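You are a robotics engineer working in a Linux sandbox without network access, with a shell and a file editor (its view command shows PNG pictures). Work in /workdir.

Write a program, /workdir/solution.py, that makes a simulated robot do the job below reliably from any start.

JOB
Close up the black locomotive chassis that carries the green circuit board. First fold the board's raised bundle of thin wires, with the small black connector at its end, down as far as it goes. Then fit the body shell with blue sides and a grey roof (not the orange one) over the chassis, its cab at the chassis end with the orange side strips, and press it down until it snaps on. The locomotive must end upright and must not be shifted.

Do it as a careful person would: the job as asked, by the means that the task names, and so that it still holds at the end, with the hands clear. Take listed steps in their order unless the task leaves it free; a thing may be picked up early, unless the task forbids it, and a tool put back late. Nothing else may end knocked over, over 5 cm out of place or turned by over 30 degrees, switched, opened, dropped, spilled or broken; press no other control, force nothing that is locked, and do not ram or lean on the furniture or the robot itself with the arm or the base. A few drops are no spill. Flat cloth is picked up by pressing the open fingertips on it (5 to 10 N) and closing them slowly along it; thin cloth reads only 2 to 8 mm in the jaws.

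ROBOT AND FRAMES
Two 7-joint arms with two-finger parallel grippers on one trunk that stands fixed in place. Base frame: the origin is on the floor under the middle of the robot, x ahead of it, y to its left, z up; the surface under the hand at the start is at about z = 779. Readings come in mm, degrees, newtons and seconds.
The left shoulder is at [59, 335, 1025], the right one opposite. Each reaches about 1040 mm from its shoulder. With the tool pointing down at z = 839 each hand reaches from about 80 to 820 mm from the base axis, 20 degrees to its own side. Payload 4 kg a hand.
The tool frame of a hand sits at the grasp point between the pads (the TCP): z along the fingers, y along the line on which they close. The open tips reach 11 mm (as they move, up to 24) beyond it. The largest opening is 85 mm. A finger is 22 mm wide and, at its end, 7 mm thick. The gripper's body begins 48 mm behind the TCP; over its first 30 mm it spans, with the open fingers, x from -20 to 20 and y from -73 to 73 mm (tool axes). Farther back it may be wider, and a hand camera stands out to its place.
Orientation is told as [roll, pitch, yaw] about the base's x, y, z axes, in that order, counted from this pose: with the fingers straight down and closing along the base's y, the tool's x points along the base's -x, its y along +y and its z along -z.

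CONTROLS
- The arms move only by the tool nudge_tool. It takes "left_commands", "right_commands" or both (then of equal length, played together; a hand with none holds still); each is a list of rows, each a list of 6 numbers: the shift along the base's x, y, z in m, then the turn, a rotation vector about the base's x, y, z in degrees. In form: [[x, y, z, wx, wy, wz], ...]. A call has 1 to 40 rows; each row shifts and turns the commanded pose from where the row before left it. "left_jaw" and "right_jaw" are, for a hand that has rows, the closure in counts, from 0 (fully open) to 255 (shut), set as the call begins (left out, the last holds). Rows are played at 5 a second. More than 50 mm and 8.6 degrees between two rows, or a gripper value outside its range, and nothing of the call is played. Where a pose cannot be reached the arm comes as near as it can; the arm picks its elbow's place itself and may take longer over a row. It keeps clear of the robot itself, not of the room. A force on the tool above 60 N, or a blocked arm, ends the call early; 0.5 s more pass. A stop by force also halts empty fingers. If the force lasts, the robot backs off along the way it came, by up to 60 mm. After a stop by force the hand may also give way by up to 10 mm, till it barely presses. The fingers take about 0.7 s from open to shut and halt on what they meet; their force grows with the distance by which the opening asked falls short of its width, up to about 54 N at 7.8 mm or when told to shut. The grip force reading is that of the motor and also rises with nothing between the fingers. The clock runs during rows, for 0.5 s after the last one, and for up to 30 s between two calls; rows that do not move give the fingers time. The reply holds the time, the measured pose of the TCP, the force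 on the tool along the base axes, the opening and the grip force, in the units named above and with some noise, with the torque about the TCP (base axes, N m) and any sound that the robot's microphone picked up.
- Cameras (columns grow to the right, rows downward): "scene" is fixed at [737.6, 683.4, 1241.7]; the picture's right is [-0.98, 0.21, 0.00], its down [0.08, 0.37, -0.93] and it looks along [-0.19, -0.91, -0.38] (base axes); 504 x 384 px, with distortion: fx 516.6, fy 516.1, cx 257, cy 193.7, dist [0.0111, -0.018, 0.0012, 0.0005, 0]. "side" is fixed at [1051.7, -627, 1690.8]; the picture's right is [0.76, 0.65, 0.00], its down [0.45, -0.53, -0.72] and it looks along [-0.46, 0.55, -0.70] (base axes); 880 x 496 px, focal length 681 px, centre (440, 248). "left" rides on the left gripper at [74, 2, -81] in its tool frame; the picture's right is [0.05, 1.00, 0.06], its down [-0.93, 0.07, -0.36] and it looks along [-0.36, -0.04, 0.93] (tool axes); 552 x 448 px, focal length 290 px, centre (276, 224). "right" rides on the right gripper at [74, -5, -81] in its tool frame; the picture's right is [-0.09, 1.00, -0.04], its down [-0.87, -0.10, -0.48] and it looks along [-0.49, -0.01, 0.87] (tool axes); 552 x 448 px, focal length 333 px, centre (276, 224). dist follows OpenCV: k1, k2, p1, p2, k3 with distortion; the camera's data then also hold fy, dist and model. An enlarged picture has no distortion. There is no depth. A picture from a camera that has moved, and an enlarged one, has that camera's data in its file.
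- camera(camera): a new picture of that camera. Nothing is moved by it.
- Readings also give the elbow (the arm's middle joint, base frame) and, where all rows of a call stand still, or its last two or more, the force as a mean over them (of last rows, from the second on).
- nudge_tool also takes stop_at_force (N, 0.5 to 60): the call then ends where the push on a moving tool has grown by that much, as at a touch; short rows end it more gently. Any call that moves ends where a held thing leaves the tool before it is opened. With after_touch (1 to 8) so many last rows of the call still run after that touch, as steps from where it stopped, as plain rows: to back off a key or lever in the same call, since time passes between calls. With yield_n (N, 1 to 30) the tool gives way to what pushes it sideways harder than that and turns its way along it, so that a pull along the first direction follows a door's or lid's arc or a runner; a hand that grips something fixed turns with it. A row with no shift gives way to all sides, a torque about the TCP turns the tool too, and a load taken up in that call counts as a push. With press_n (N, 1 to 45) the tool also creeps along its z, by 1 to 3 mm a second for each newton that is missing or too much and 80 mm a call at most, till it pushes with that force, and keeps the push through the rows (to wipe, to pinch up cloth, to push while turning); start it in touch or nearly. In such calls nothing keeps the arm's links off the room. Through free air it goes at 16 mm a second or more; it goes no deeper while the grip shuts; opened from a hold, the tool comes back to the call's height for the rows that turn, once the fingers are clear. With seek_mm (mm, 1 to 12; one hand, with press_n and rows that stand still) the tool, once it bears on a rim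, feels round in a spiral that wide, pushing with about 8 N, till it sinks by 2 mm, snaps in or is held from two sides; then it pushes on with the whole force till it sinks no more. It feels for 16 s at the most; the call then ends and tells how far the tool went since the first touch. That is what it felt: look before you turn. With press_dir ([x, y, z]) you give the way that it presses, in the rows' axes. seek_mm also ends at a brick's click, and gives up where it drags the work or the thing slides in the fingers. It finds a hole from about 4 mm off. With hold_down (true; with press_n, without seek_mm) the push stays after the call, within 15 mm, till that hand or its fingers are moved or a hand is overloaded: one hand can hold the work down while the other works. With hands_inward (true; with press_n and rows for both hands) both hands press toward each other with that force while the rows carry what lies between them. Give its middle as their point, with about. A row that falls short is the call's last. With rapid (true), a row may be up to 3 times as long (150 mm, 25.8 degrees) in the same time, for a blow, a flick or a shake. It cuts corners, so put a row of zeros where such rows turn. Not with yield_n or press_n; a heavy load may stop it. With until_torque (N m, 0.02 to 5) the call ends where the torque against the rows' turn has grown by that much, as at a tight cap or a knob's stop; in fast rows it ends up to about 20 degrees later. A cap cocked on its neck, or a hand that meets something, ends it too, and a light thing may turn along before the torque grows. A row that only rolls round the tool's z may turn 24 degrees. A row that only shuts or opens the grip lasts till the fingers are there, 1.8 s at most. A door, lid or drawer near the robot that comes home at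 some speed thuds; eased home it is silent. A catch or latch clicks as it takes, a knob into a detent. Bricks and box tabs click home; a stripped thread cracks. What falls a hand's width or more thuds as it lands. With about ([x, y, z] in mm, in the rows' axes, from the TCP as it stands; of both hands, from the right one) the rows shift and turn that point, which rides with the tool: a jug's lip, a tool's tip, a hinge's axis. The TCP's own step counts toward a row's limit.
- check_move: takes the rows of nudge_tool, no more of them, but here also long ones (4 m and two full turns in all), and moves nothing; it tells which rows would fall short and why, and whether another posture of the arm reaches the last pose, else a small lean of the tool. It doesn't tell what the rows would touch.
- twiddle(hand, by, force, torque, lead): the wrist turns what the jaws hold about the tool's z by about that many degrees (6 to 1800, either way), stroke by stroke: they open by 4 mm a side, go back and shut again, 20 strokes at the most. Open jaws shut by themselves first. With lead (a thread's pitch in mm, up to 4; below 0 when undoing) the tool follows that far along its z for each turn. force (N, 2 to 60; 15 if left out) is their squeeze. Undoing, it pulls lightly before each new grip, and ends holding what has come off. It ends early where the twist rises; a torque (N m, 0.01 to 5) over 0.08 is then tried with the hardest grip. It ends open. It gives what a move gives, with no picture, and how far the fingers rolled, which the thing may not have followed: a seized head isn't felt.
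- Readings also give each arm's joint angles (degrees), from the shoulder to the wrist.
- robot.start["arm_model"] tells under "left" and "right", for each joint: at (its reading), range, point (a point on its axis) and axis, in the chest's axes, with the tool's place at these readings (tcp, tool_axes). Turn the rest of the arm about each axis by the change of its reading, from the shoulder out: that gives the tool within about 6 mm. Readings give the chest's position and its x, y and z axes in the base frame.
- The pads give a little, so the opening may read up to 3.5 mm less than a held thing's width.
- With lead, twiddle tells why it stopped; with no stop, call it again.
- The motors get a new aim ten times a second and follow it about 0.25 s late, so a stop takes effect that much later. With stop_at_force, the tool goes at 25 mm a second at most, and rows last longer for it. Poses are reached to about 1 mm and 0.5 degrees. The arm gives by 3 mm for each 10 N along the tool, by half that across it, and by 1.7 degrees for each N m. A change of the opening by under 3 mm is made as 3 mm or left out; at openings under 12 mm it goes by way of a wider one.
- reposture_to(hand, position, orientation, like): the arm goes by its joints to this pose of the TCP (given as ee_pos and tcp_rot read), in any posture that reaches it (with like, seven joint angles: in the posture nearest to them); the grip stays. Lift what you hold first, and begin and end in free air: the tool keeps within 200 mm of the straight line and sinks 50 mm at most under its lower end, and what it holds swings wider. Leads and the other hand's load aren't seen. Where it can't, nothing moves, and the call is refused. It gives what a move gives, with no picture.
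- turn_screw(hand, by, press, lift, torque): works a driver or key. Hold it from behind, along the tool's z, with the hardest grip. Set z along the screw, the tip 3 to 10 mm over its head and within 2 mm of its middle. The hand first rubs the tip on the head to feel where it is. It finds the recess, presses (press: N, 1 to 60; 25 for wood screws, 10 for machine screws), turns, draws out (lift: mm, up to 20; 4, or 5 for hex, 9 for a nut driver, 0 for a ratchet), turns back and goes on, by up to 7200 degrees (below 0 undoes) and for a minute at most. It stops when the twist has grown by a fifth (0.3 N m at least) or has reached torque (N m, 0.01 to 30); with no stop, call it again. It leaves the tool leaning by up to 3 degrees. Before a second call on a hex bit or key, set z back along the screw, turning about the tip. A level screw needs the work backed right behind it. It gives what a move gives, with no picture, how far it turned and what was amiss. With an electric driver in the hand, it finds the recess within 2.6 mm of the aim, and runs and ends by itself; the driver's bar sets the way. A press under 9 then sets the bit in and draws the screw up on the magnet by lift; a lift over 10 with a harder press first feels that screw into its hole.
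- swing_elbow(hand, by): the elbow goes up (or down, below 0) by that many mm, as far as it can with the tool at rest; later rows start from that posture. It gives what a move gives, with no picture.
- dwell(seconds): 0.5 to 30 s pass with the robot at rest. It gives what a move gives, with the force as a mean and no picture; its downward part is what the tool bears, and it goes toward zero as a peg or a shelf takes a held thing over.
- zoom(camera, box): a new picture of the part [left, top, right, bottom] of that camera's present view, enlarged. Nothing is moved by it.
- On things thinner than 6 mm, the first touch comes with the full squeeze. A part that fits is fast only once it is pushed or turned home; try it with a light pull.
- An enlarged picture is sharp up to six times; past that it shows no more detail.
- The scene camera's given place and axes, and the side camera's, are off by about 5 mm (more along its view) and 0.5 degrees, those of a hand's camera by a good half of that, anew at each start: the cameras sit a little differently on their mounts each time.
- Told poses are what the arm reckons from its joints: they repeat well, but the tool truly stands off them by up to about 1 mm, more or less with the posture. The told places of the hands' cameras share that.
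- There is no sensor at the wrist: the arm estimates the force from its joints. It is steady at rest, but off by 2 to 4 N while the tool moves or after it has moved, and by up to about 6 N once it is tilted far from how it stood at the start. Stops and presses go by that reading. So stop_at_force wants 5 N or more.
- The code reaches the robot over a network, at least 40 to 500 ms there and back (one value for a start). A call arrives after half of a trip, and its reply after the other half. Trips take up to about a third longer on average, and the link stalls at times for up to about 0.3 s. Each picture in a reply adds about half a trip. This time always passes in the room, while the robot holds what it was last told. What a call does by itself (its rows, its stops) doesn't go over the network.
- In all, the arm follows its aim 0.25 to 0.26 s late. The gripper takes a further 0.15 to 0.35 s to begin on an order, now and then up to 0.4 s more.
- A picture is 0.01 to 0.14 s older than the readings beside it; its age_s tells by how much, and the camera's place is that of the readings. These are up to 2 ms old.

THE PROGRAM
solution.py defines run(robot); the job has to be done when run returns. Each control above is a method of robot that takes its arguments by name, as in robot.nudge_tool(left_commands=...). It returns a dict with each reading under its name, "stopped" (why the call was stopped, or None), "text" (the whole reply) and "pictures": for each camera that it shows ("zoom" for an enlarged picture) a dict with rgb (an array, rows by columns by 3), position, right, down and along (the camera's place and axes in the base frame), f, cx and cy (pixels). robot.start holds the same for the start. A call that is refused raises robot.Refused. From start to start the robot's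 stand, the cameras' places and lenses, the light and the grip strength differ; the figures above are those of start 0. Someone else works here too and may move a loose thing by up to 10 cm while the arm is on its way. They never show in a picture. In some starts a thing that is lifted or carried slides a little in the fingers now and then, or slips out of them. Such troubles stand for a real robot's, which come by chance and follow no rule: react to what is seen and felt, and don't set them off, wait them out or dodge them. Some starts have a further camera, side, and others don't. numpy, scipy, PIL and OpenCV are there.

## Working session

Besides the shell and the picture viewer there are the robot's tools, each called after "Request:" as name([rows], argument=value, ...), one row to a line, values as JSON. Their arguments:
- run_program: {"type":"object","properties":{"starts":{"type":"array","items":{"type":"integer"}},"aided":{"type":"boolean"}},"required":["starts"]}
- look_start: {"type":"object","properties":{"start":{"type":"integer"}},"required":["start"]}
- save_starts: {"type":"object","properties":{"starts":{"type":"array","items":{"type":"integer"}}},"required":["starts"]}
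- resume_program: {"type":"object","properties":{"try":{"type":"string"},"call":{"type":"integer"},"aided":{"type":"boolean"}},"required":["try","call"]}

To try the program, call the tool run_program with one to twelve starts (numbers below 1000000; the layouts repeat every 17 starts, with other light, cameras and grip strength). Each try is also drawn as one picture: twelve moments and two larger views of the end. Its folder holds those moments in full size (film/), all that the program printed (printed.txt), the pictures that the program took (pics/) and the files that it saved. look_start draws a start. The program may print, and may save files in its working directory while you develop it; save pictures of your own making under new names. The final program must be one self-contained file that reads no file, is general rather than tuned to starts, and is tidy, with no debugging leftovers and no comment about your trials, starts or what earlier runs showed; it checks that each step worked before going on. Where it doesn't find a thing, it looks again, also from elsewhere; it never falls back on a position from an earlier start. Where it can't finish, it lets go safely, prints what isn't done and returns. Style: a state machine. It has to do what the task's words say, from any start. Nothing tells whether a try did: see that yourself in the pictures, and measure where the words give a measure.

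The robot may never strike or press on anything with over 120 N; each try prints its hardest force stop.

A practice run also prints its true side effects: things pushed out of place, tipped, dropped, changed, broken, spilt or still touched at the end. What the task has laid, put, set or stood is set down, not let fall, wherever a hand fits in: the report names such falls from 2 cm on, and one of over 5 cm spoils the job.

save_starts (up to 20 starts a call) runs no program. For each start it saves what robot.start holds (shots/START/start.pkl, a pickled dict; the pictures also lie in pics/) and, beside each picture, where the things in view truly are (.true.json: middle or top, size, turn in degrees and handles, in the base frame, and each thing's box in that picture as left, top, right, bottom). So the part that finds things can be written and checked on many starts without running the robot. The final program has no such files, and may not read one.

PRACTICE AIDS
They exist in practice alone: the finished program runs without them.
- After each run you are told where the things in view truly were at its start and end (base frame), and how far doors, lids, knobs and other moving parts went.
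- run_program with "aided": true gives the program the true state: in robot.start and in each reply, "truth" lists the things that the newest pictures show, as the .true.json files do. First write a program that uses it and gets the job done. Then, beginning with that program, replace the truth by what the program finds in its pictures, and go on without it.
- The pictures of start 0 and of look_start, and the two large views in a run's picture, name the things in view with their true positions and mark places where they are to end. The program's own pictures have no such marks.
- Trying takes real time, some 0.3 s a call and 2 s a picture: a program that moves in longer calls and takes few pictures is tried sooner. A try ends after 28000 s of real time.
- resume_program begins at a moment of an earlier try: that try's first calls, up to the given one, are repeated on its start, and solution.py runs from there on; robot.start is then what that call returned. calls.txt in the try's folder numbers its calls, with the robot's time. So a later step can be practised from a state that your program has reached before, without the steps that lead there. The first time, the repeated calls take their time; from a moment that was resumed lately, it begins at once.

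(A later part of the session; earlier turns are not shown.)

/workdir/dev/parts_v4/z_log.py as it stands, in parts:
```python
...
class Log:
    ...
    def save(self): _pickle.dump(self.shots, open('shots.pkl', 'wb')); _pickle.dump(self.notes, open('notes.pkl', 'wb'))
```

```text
truly, at the start (base frame, mm): wire harness middle [629.0, 124.0, 841.0], turned to -40.0 degrees (shut -100.0, open 0.0); locomotive chassis middle [641.0, 75.0, 811.0], turned -74.0 degrees; blue spare shell middle [455.0, -11.0, 789.0], turned -72.0 degrees; harness socket middle [626.0, 136.0, 848.0], turned to -25.0 degrees (shut -25.0, open 90.0); track cleaning block middle [605.0, 461.0, 781.0], turned -8.0 degrees; red track feeder middle [531.0, 517.0, 780.0]; black track feeder middle [546.0, 520.0, 781.0]; front truck middle [622.0, 141.0, 798.0], turned to -0.0 degrees (shut 0.0, open 4.0); five-pin plug middle [660.0, 129.0, 829.0], turned -57.0 degrees; headlight lead middle [685.0, 141.0, 839.0]; roller stand middle [618.0, 153.0, 780.0], turned -74.0 degrees; steel probe middle [541.0, 26.0, 774.0], turned -88.0 degrees; rear coupler middle [671.0, -28.0, 798.0], turned to 0.0 degrees (shut 0.0, open 18.0); rear lamp lead middle [691.0, 119.0, 834.0]; roller stand middle [627.0, 124.0, 780.0], turned -74.0 degrees; sound decoder middle [640.0, 77.0, 831.0], turned -74.0 degrees
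truly, at the end (base frame, mm): locomotive chassis middle [641.0, 75.0, 811.0], turned -74.0 degrees; five-pin plug middle [661.0, 129.0, 828.0], turned -58.0 degrees; sound decoder middle [640.0, 77.0, 831.0], turned -74.0 degrees; front truck middle [622.0, 141.0, 798.0], turned to -0.0 degrees (shut 0.0, open 4.0); blue spare shell middle [641.0, 76.0, 826.0], turned -74.0 degrees; motor flywheel middle [640.0, 80.0, 815.0], turned to 1.5 degrees (shut 0.0, open 360.0); rear lamp lead middle [692.0, 119.0, 833.0]; roller stand middle [618.0, 153.0, 780.0], turned -74.0 degrees; speaker lead middle [697.0, 117.0, 835.0]; locomotive shell middle [700.0, 123.0, 835.0], turned -75.0 degrees; steel probe middle [541.0, 26.0, 774.0], turned -88.0 degrees; roller stand middle [627.0, 124.0, 780.0], turned -74.0 degrees; kitchen scale middle [388.0, -617.0, 780.0], turned -87.0 degrees; wedge foam cradle middle [689.0, 120.0, 797.0]; rear truck leading wheelset middle [654.0, 31.0, 792.0], turned to 0.1 degrees (shut 0.0, open 360.0); boxed speaker middle [724.0, 61.0, 829.0], turned -75.0 degrees
truly, parts that move: wire harness turns from -100 (shut) to 0 (open) degrees: -40 at the start, -98.8 to -40 on the way, -98.8 at the end; harness socket turns from -25 (shut) to 90 (open) degrees: -25 at the start, -25.7 to -25 on the way, -25.7 at the end; front truck turns from 0 (shut) to 4 (open) degrees: -0 at the start, -0.1 to 0.1 on the way, -0 at the end; rear coupler turns from 0 (shut) to 18 (open) degrees: 0 at the start, 0 to 0 on the way, 0 at the end; motor flywheel turns from 0 (shut) to 360 (open) degrees: 0 at the start, 0 to 1.5 on the way, 1.5 at the end; rear truck swivel turns from 0 (shut) to 9 (open) degrees: -0 at the start, -0.3 to -0 on the way, -0.2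 at the end; rear truck turns from 0 (shut) to 4 (open) degrees: 0 at the start, -0.1 to 0.1 on the way, 0 at the end; front truck swivel turns from 0 (shut) to 9 (open) degrees: -0 at the start, -0 to -0 on the way, 0 at the end

start 3008: the program ran to its end; ended at 188 s after 118 calls; force stops 0; side effects: none; picture: runs/049_start3008/film.png
truly, at the start (base frame, mm): wire harness middle [626.0, 128.0, 856.0], turned to -40.0 degrees (shut -100.0, open 0.0); locomotive chassis middle [638.0, 79.0, 825.0], turned -74.0 degrees; harness socket middle [623.0, 141.0, 862.0], turned to -25.0 degrees (shut -25.0, open 90.0); blue spare shell middle [444.0, -18.0, 803.0], turned -74.0 degrees; front truck swivel middle [620.0, 143.0, 816.0], turned to -0.0 degrees (shut 0.0, open 9.0); five-pin plug middle [658.0, 133.0, 843.0], turned -57.0 degrees; front truck middle [619.0, 146.0, 812.0], turned to -0.0 degrees (shut 0.0, open 4.0); roller stand middle [616.0, 158.0, 794.0], turned -74.0 degrees; steel probe middle [554.0, 105.0, 788.0], turned -105.0 degrees; sound decoder middle [637.0, 82.0, 845.0], turned -74.0 degrees; track cleaning block middle [589.0, 434.0, 795.0], turned -105.0 degrees; locomotive shell middle [698.0, 127.0, 849.0], turned -76.0 degrees; motor flywheel middle [637.0, 84.0, 829.0], turned to 0.0 degrees (shut 0.0, open 360.0); roller stand middle [624.0, 128.0, 794.0], turned -74.0 degrees; wedge foam cradle middle [686.0, 124.0, 811.0]; rear truck swivel middle [655.0, 19.0, 816.0], turned to -0.0 degrees (shut 0.0, open 9.0)
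truly, at the end (base frame, mm): wire harness middle [627.0, 127.0, 846.0], turned to -100.7 degrees (shut -100.0, open 0.0); locomotive chassis middle [638.0, 79.0, 825.0], turned -74.0 degrees; harness socket middle [624.0, 139.0, 838.0], turned to -20.0 degrees (shut -25.0, open 90.0); five-pin plug middle [658.0, 133.0, 843.0], turned -58.0 degrees; front truck swivel middle [620.0, 143.0, 816.0], turned to 0.0 degrees (shut 0.0, open 9.0); sound decoder middle [637.0, 82.0, 845.0], turned -74.0 degrees; front truck middle [619.0, 146.0, 812.0], turned to -0.0 degrees (shut 0.0, open 4.0); blue spare shell middle [638.0, 80.0, 840.0], turned -74.0 degrees; steel probe middle [554.0, 105.0, 788.0], turned -105.0 degrees; motor flywheel middle [637.0, 84.0, 829.0], turned to 5.4 degrees (shut 0.0, open 360.0); roller stand middle [616.0, 158.0, 794.0], turned -74.0 degrees; speaker lead middle [695.0, 122.0, 849.0]; locomotive shell middle [698.0, 127.0, 850.0], turned -75.0 degrees; roller stand middle [624.0, 129.0, 794.0], turned -74.0 degrees; kitchen scale middle [381.0, -611.0, 794.0], turned -88.0 degrees; wedge foam cradle middle [687.0, 124.0, 811.0]
truly, parts that move: wire harness turns from -100 (shut) to 0 (open) degrees: -40 at the start, -100.7 to -40 on the way, -100.7 at the end; harness socket turns from -25 (shut) to 90 (open) degrees: -25 at the start, -34 to -19.9 on the way, -20 at the end; front truck swivel turns from 0 (shut) to 9 (open) degrees: -0 at the start, -0.1 to -0 on the way, 0 at the end; front truck turns from 0 (shut) to 4 (open) degrees: -0 at the start, -0.2 to 0.1 on the way, -0 at the end; motor flywheel turns from 0 (shut) to 360 (open) degrees: 0 at the start, 0 to 5.5 on the way, 5.4 at the end; rear truck swivel turns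 from 0 (shut) to 9 (open) degrees: -0 at the start, -0.1 to 0.1 on the way, 0 at the end; rear truck turns from 0 (shut) to 4 (open) degrees: 0 at the start, -0.2 to 0.1 on the way, 0 at the end; orange motor lead turns from 0 (shut) to 40 (open) degrees: 0 at the start, 0 to 0 on the way, -0 at the end

start 3009: the program ran to its end; ended at 149 s after 103 calls; force stops 0; side effects: none; picture: runs/049_start3009/film.png
truly, at the start (base frame, mm): locomotive chassis middle [749.0, 14.0, 819.0], turned -72.0 degrees; blue spare shell middle [574.0, -80.0, 797.0], turned -83.0 degrees; red track feeder middle [625.0, 453.0, 789.0]; black track feeder middle [640.0, 456.0, 789.0]; track cleaning block middle [737.0, 375.0, 789.0], turned -121.0 degrees; front truck middle [728.0, 80.0, 806.0], turned to -0.0 degrees (shut 0.0, open 4.0); roller stand middle [724.0, 92.0, 788.0], turned -72.0 degrees; steel probe middle [675.0, -39.0, 782.0], turned -81.0 degrees; throttle speed knob middle [644.0, 560.0, 834.0], turned to 0.0 degrees (shut 0.0, open 270.0); sound decoder middle [749.0, 16.0, 839.0], turned -72.0 degrees; motor flywheel middle [748.0, 19.0, 823.0], turned to 0.0 degrees (shut 0.0, open 360.0); mixing cup middle [786.0, 439.0, 804.0], turned -50.0 degrees; rear lamp lead middle [798.0, 59.0, 842.0]; speaker lead middle [804.0, 58.0, 843.0]; locomotive shell middle [807.0, 64.0, 843.0], turned -73.0 degrees; rear truck swivel middle [769.0, -45.0, 810.0], turned to -0.0 degrees (shut 0.0, open 9.0)
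truly, at the end (base frame, mm): locomotive chassis middle [750.0, 13.0, 819.0], turned -72.0 degrees; front truck middle [728.0, 79.0, 806.0], turned to -0.0 degrees (shut 0.0, open 4.0); roller stand middle [724.0, 91.0, 788.0], turned -72.0 degrees; sound decoder middle [749.0, 16.0, 839.0], turned -72.0 degrees; blue spare shell middle [749.0, 14.0, 834.0], turned -72.0 degrees; red track feeder middle [625.0, 453.0, 789.0]; roller stand middle [734.0, 62.0, 788.0], turned -72.0 degrees; motor flywheel middle [748.0, 18.0, 823.0], turned to 0.0 degrees (shut 0.0, open 360.0); steel probe middle [675.0, -39.0, 782.0], turned -81.0 degrees; black track feeder middle [640.0, 456.0, 789.0]; speaker lead middle [804.0, 58.0, 843.0]; track cleaning block middle [737.0, 375.0, 789.0], turned -121.0 degrees; locomotive shell middle [807.0, 64.0, 843.0], turned -73.0 degrees
truly, parts that move: front truck turns from 0 (shut) to 4 (open) degrees: -0 at the start, -0.1 to -0 on the way, -0 at the end; throttle speed knob turns from 0 (shut) to 270 (open) degrees: 0 at the start, 0 to 0 on the way, 0 at the end; motor flywheel turns from 0 (shut) to 360 (open) degrees: 0 at the start, 0 to 0 on the way, 0 at the end; rear truck swivel turns from 0 (shut) to 9 (open) degrees: -0 at the start, -0 to -0 on the way, 0 at the end; throttle horn key slides from 0 (shut) to 2 (open) mm: -0 at the start, -0 to -0 on the way, -0 at the end; rear truck turns from 0 (shut) to 4 (open) degrees: 0 at the start, 0 to 0 on the way, 0 at the end; harness socket turns from -25 (shut) to 90 (open) degrees: -25 at the start, -25.2 to -25 on the way, -25 at the end; wire harness turns from -100 (shut) to 0 (open) degrees: -40 at the start, -99 to -40 on the way, -99 at the end

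start 3010: the program ran to its end; ended at 156 s after 120 calls; force stops 0; side effects: none; picture: runs/049_start3010/film.png
truly, at the start (base frame, mm): wire harness middle [643.0, 89.0, 845.0], turned to -40.0 degrees (shut -100.0, open 0.0); locomotive chassis middle [650.0, 38.0, 814.0], turned -80.0 degrees; blue spare shell middle [453.0, -21.0, 792.0], turned -96.0 degrees; rear coupler middle [669.0, -67.0, 802.0], turned to 0.0 degrees (shut 0.0, open 18.0); rear truck swivel middle [661.0, -22.0, 805.0], turned to -0.0 degrees (shut 0.0, open 9.0); steel probe middle [539.0, -22.0, 777.0], turned -117.0 degrees; rear truck middle [661.0, -25.0, 801.0], turned to 0.0 degrees (shut 0.0, open 4.0); sound decoder middle [650.0, 41.0, 834.0], turned -80.0 degrees; roller stand middle [664.0, -38.0, 784.0], turned -80.0 degrees; motor flywheel middle [649.0, 43.0, 819.0], turned to 0.0 degrees (shut 0.0, open 360.0); roller stand middle [658.0, -7.0, 784.0], turned -80.0 degrees; harness socket middle [641.0, 102.0, 851.0], turned to -25.0 degrees (shut -25.0, open 90.0); five-pin plug middle [675.0, 90.0, 833.0], turned -63.0 degrees; rear lamp lead middle [705.0, 77.0, 837.0]; speaker lead middle [710.0, 75.0, 839.0]; locomotive shell middle [714.0, 80.0, 839.0], turned -81.0 degrees
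truly, at the end (base frame, mm): wire harness middle [644.0, 87.0, 835.0], turned to -99.0 degrees (shut -100.0, open 0.0); locomotive chassis middle [650.0, 38.0, 814.0], turned -80.0 degrees; harness socket middle [642.0, 99.0, 828.0], turned to -25.1 degrees (shut -25.0, open 90.0); five-pin plug middle [675.0, 90.0, 832.0], turned -63.0 degrees; front truck middle [638.0, 107.0, 801.0], turned to -0.0 degrees (shut 0.0, open 4.0); sound decoder middle [650.0, 41.0, 834.0], turned -80.0 degrees; blue spare shell middle [650.0, 39.0, 830.0], turned -80.0 degrees; roller stand middle [636.0, 119.0, 784.0], turned -80.0 degrees; motor flywheel middle [650.0, 43.0, 819.0], turned to -2.7 degrees (shut 0.0, open 360.0); rear lamp lead middle [705.0, 77.0, 837.0]; kitchen scale middle [327.0, -623.0, 783.0], turned -93.0 degrees; speaker lead middle [710.0, 75.0, 839.0]; roller stand middle [641.0, 89.0, 784.0], turned -80.0 degrees; locomotive shell middle [714.0, 80.0, 839.0], turned -81.0 degrees; steel probe middle [539.0, -22.0, 777.0], turned -117.0 degrees; wedge foam cradle middle [702.0, 79.0, 800.0]
truly, parts that move: wire harness turns from -100 (shut) to 0 (open) degrees: -40 at the start, -99 to -40 on the way, -99 at the end; rear coupler turns from 0 (shut) to 18 (open) degrees: 0 at the start, 0 to 0 on the way, 0 at the end; rear truck swivel turns from 0 (shut) to 9 (open) degrees: -0 at the start, -0.1 to -0 on the way, -0 at the end; rear truck turns from 0 (shut) to 4 (open) degrees: 0 at the start, -0.1 to 0.1 on the way, 0 at the end; motor flywheel turns from 0 (shut) to 360 (open) degrees: 0 at the start, -3.4 to 0 on the way, -2.7 at the end; harness socket turns from -25 (shut) to 90 (open) degrees: -25 at the start, -25.1 to -25 on the way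, -25.1 at the end; front truck swivel turns from 0 (shut) to 9 (open) degrees: -0 at the start, -0.1 to -0 on the way, -0 at the end; front truck turns from 0 (shut) to 4 (open) degrees: -0 at the start, -0.1 to 0.1 on the way, -0 at the end

start 3011: the program ran to its end; ended at 188 s after 114 calls; force stops 0; side effects: none; picture: runs/049_start3011/film.png
truly, at the start (base frame, mm): wire harness middle [634.0, 87.0, 852.0], turned to -40.0 degrees (shut -100.0, open 0.0); locomotive chassis middle [645.0, 38.0, 821.0], turned -75.0 degrees; harness socket middle [631.0, 100.0, 858.0], turned to -25.0 degrees (shut -25.0, open 90.0); blue spare shell middle [462.0, -35.0, 799.0], turned -80.0 degrees; front truck swivel middle [628.0, 102.0, 812.0], turned to -0.0 degrees (shut 0.0, open 9.0); front truck middle [627.0, 105.0, 809.0], turned to -0.0 degrees (shut 0.0, open 4.0); five-pin plug middle [666.0, 92.0, 840.0], turned -58.0 degrees; headlight lead middle [690.0, 103.0, 850.0]; roller stand middle [624.0, 117.0, 791.0], turned -75.0 degrees; rear coupler middle [673.0, -66.0, 809.0], turned to 0.0 degrees (shut 0.0, open 18.0); sound decoder middle [645.0, 41.0, 841.0], turned -75.0 degrees; steel probe middle [563.0, 40.0, 784.0], turned -53.0 degrees; rear lamp lead middle [697.0, 81.0, 844.0]; speaker lead middle [702.0, 80.0, 846.0]; motor flywheel middle [644.0, 43.0, 826.0], turned to 0.0 degrees (shut 0.0, open 360.0); locomotive shell middle [705.0, 85.0, 846.0], turned -76.0 degrees
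truly, at the end (base frame, mm): wire harness middle [634.0, 86.0, 842.0], turned to -98.8 degrees (shut -100.0, open 0.0); locomotive chassis middle [645.0, 38.0, 821.0], turned -75.0 degrees; harness socket middle [631.0, 97.0, 835.0], turned to -26.2 degrees (shut -25.0, open 90.0); five-pin plug middle [666.0, 92.0, 839.0], turned -59.0 degrees; front truck middle [627.0, 105.0, 809.0], turned to -0.0 degrees (shut 0.0, open 4.0); headlight lead middle [691.0, 103.0, 849.0]; sound decoder middle [645.0, 40.0, 841.0], turned -75.0 degrees; blue spare shell middle [645.0, 39.0, 837.0], turned -74.0 degrees; steel probe middle [563.0, 40.0, 784.0], turned -53.0 degrees; roller stand middle [624.0, 117.0, 791.0], turned -75.0 degrees; motor flywheel middle [644.0, 43.0, 826.0], turned to 1.6 degrees (shut 0.0, open 360.0); rear lamp lead middle [697.0, 81.0, 844.0]; speaker lead middle [703.0, 80.0, 846.0]; locomotive shell middle [706.0, 85.0, 846.0], turned -76.0 degrees; roller stand middle [632.0, 87.0, 791.0], turned -75.0 degrees; kitchen scale middle [381.0, -649.0, 791.0], turned -88.0 degrees
truly, parts that move: wire harness turns from -100 (shut) to 0 (open) degrees: -40 at the start, -99.1 to -40 on the way, -98.8 at the end; harness socket turns from -25 (shut) to 90 (open) degrees: -25 at the start, -36.5 to -25 on the way, -26.2 at the end; front truck swivel turns from 0 (shut) to 9 (open) degrees: -0 at the start, -0.3 to 0.1 on the way, -0.3 at the end; front truck turns from 0 (shut) to 4 (open) degrees: -0 at the start, -0.1 to -0 on the way, -0 at the end; rear coupler turns from 0 (shut) to 18 (open) degrees: 0 at the start, 0 to 0 on the way, -0 at the end; motor flywheel turns from 0 (shut) to 360 (open) degrees: 0 at the start, 0 to 1.6 on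 the way, 1.6 at the end; rear truck swivel turns from 0 (shut) to 9 (open) degrees: -0 at the start, -0.3 to 0.1 on the way, -0.2 at the end; rear truck turns from 0 (shut) to 4 (open) degrees: 0 at the start, -0.1 to 0.1 on the way, 0 at the end
```

```bash
cd /workdir && md5sum solution.py dev/final_v4.py && wc -l solution.py && ls runs | tail -15 && ls runs/049_start3000 && cat runs/049_start3000/printed.txt && cat runs/049_start3005/printed.txt && cat runs/049_start3004/printed.txt
```

```text
119f8fc021a023df73b2b29557e82b57  solution.py
119f8fc021a023df73b2b29557e82b57  dev/final_v4.py
1030 solution.py
047_start2011
048_start2003
048_start2008
049_start3000
049_start3001
049_start3002
049_start3003
049_start3004
049_start3005
049_start3006
049_start3007
049_start3008
049_start3009
049_start3010
049_start3011
calls.txt
film
film.png
pics
printed.txt
solution.py
A move of the left hand ended early: stopped in row 4 (left hand): the held thing left the tool; the commanded pose is now the measured one
A move of the left hand ended early: stopped in row 4 (left hand): the held thing left the tool; the commanded pose is now the measured one
A move of the left hand ended early: stopped in row 15 (left hand): the held thing left the tool; the commanded pose is now the measured one
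```

View /workdir/runs/049_start3000/film.png

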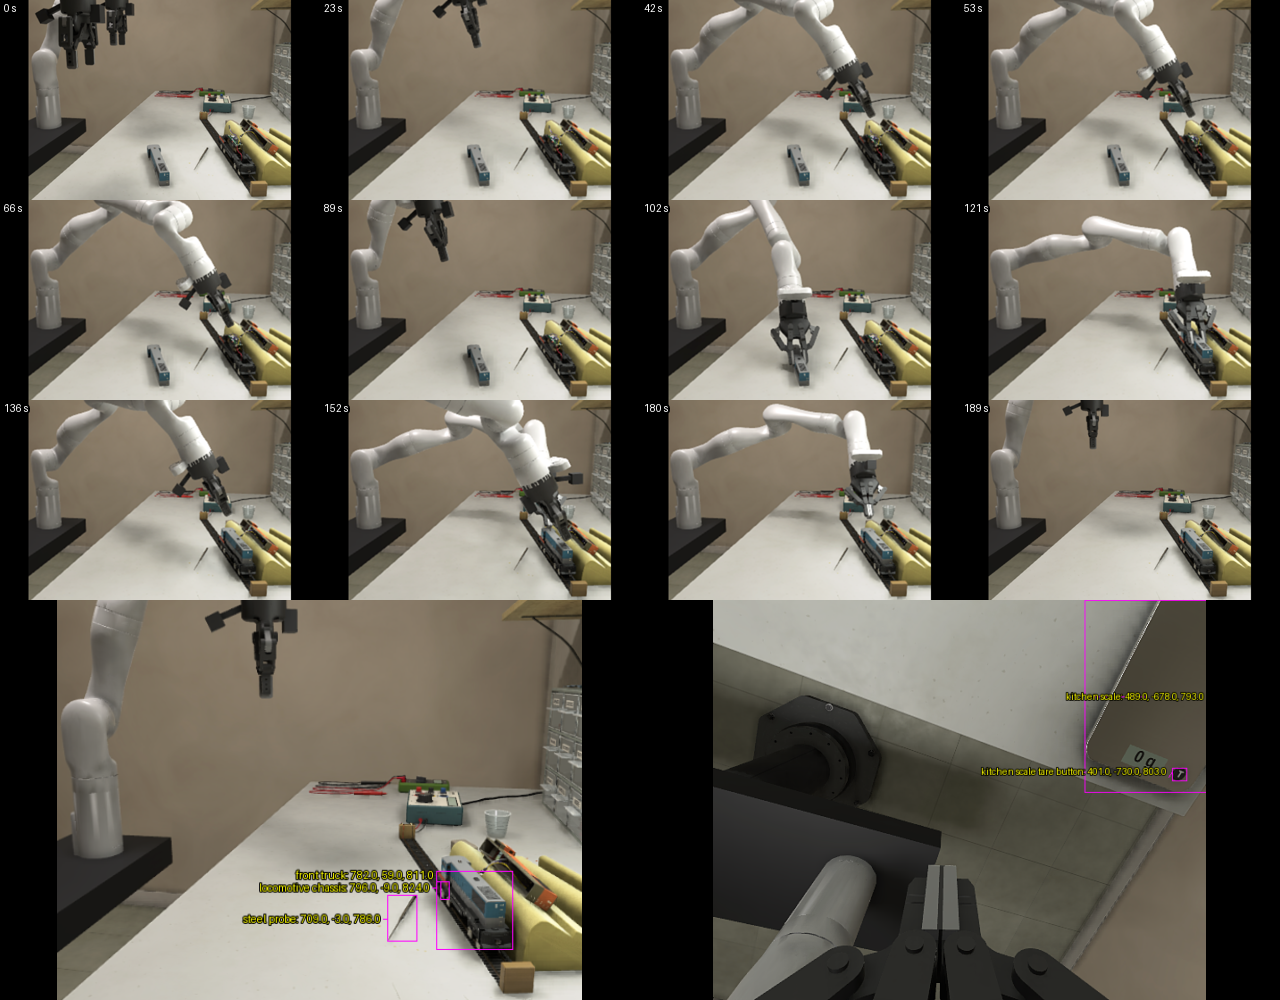

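```bash
cd /workdir && ls runs/049_start3000/pics | tail -12; ls runs/049_start3005/pics | grep png | head -60 | tr '\n' ' '; echo; cat dev/cl.sh; grep -i -n "click\|snap\|sound" runs/049_start3000/calls.txt | cut -c1-300 | head; echo; grep -i -n "click\|snap\|sound\|thud" runs/049_start3004/calls.txt | cut -c1-200 | head
```

```text
111_zoom.json
111_zoom.png
112_zoom.json
112_zoom.png
147_zoom.json
147_zoom.png
148_zoom.json
148_zoom.png
149_zoom.json
149_zoom.png
150_zoom.json
150_zoom.png
000_left.png 000_right.png 000_scene.png 000_side.png 001_left.png 008_left.png 009_zoom.png 011_zoom.png 012_zoom.png 013_zoom.png 017_zoom.png 018_zoom.png 019_zoom.png 023_zoom.png 024_zoom.png 025_zoom.png 029_zoom.png 030_zoom.png 031_zoom.png 034_zoom.png 044_zoom.png 053_zoom.png 061_zoom.png 065_left.png 066_zoom.png 068_zoom.png 072_zoom.png 075_zoom.png 080_zoom.png 081_zoom.png 082_zoom.png 083_zoom.png 086_zoom.png 088_zoom.png 097_zoom.png 104_zoom.png 105_zoom.png 106_zoom.png 107_zoom.png 139_zoom.png 140_zoom.png 141_zoom.png 142_zoom.png 
#!/bin/sh
awk -v from=${2:-1} '$1>=from{c=substr($4,1,2); if(c=="nu")c="n"; else if(c=="zo")c="z"; else if(c=="ch")c="k"; else if(c=="ca"){printf "\n[%d %.0fs]",$1,$2; c="C"}; printf "%s",c} END{print ""}' /workdir/runs/$1/calls.txt
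```

View /workdir/runs/049_start3004/film.png

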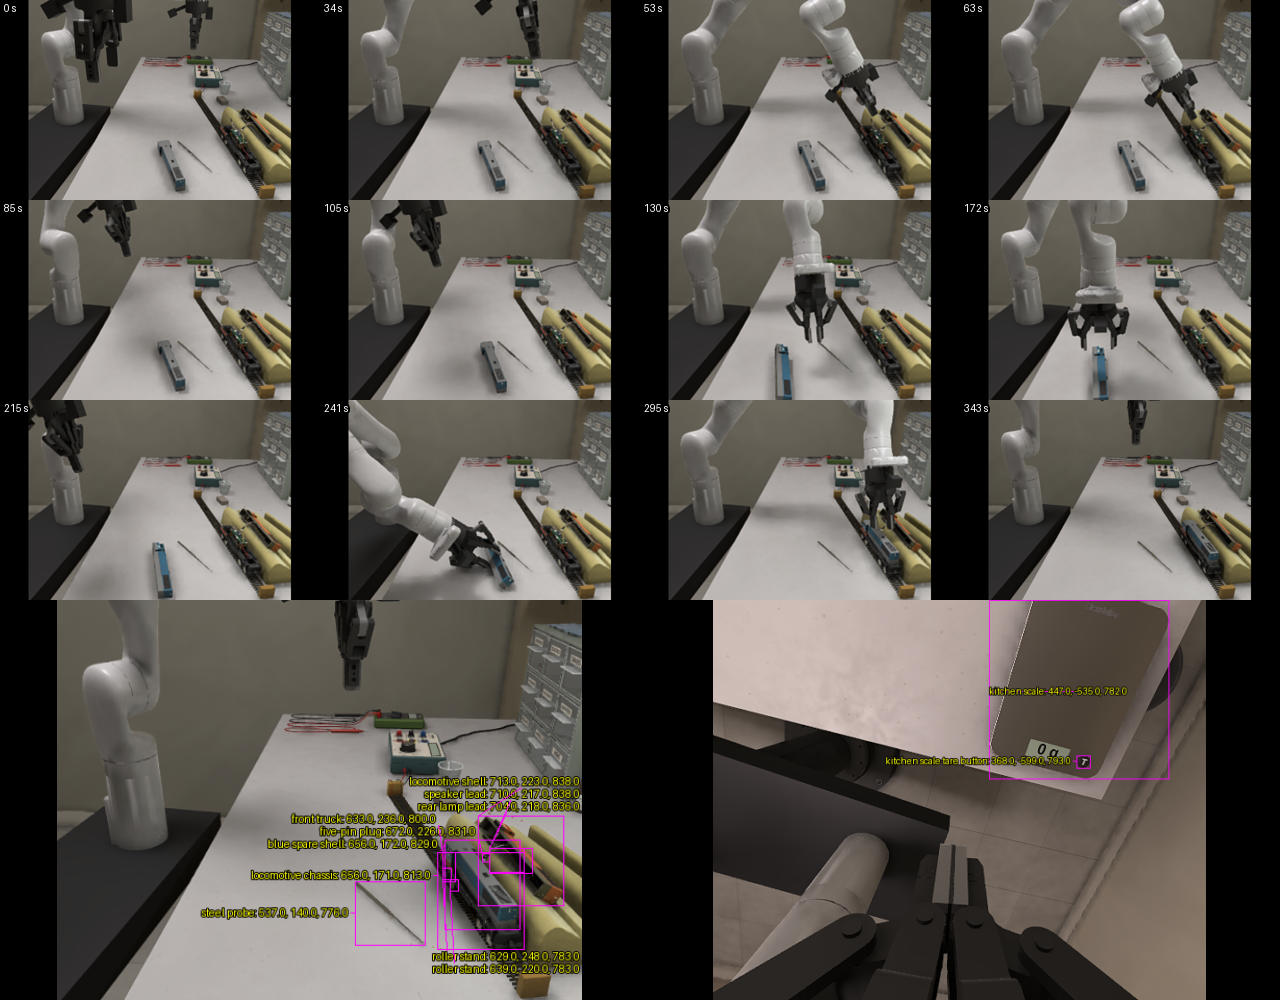

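```bash
cd /workdir && python3 -c "
from PIL import Image
fs=['runs/049_start3000/pics/%03d_zoom.png'%i for i in (147,148,149,150)]+['runs/049_start3005/pics/%03d_zoom.png'%i for i in (34,44,53,61)]
W,H=400,325
S=Image.new('RGB',(4*W,2*H))
for i,f in enumerate(fs):
    im=Image.open(f).convert('RGB'); im.thumbnail((W,H)); S.paste(im,((i%4)*W,(i//4)*H))
S.save('/tmp/check_3000_3005.png')
"; dev/cl.sh 049_start3004
```

```text
[1 0s]Crerekn
[6 23s]Czzzzkknzzzknzzzknzzzknznnnnnknznnnnknzkn
[47 74s]Czzknznnznnnkn
[61 105s]Czzknznnznnnkn
[75 136s]Czzzz
[80 151s]Cknzzkkknnnnnnnnkn
[98 190s]Czzzz
[103 204s]Cknzzkkknnnnnnnnnnnkn
[124 252s]Czzknznnznnnzzzznznznnnnznnnknzzzzknnknnnnnnnnnnnnnnnnnnknzzzznn
```

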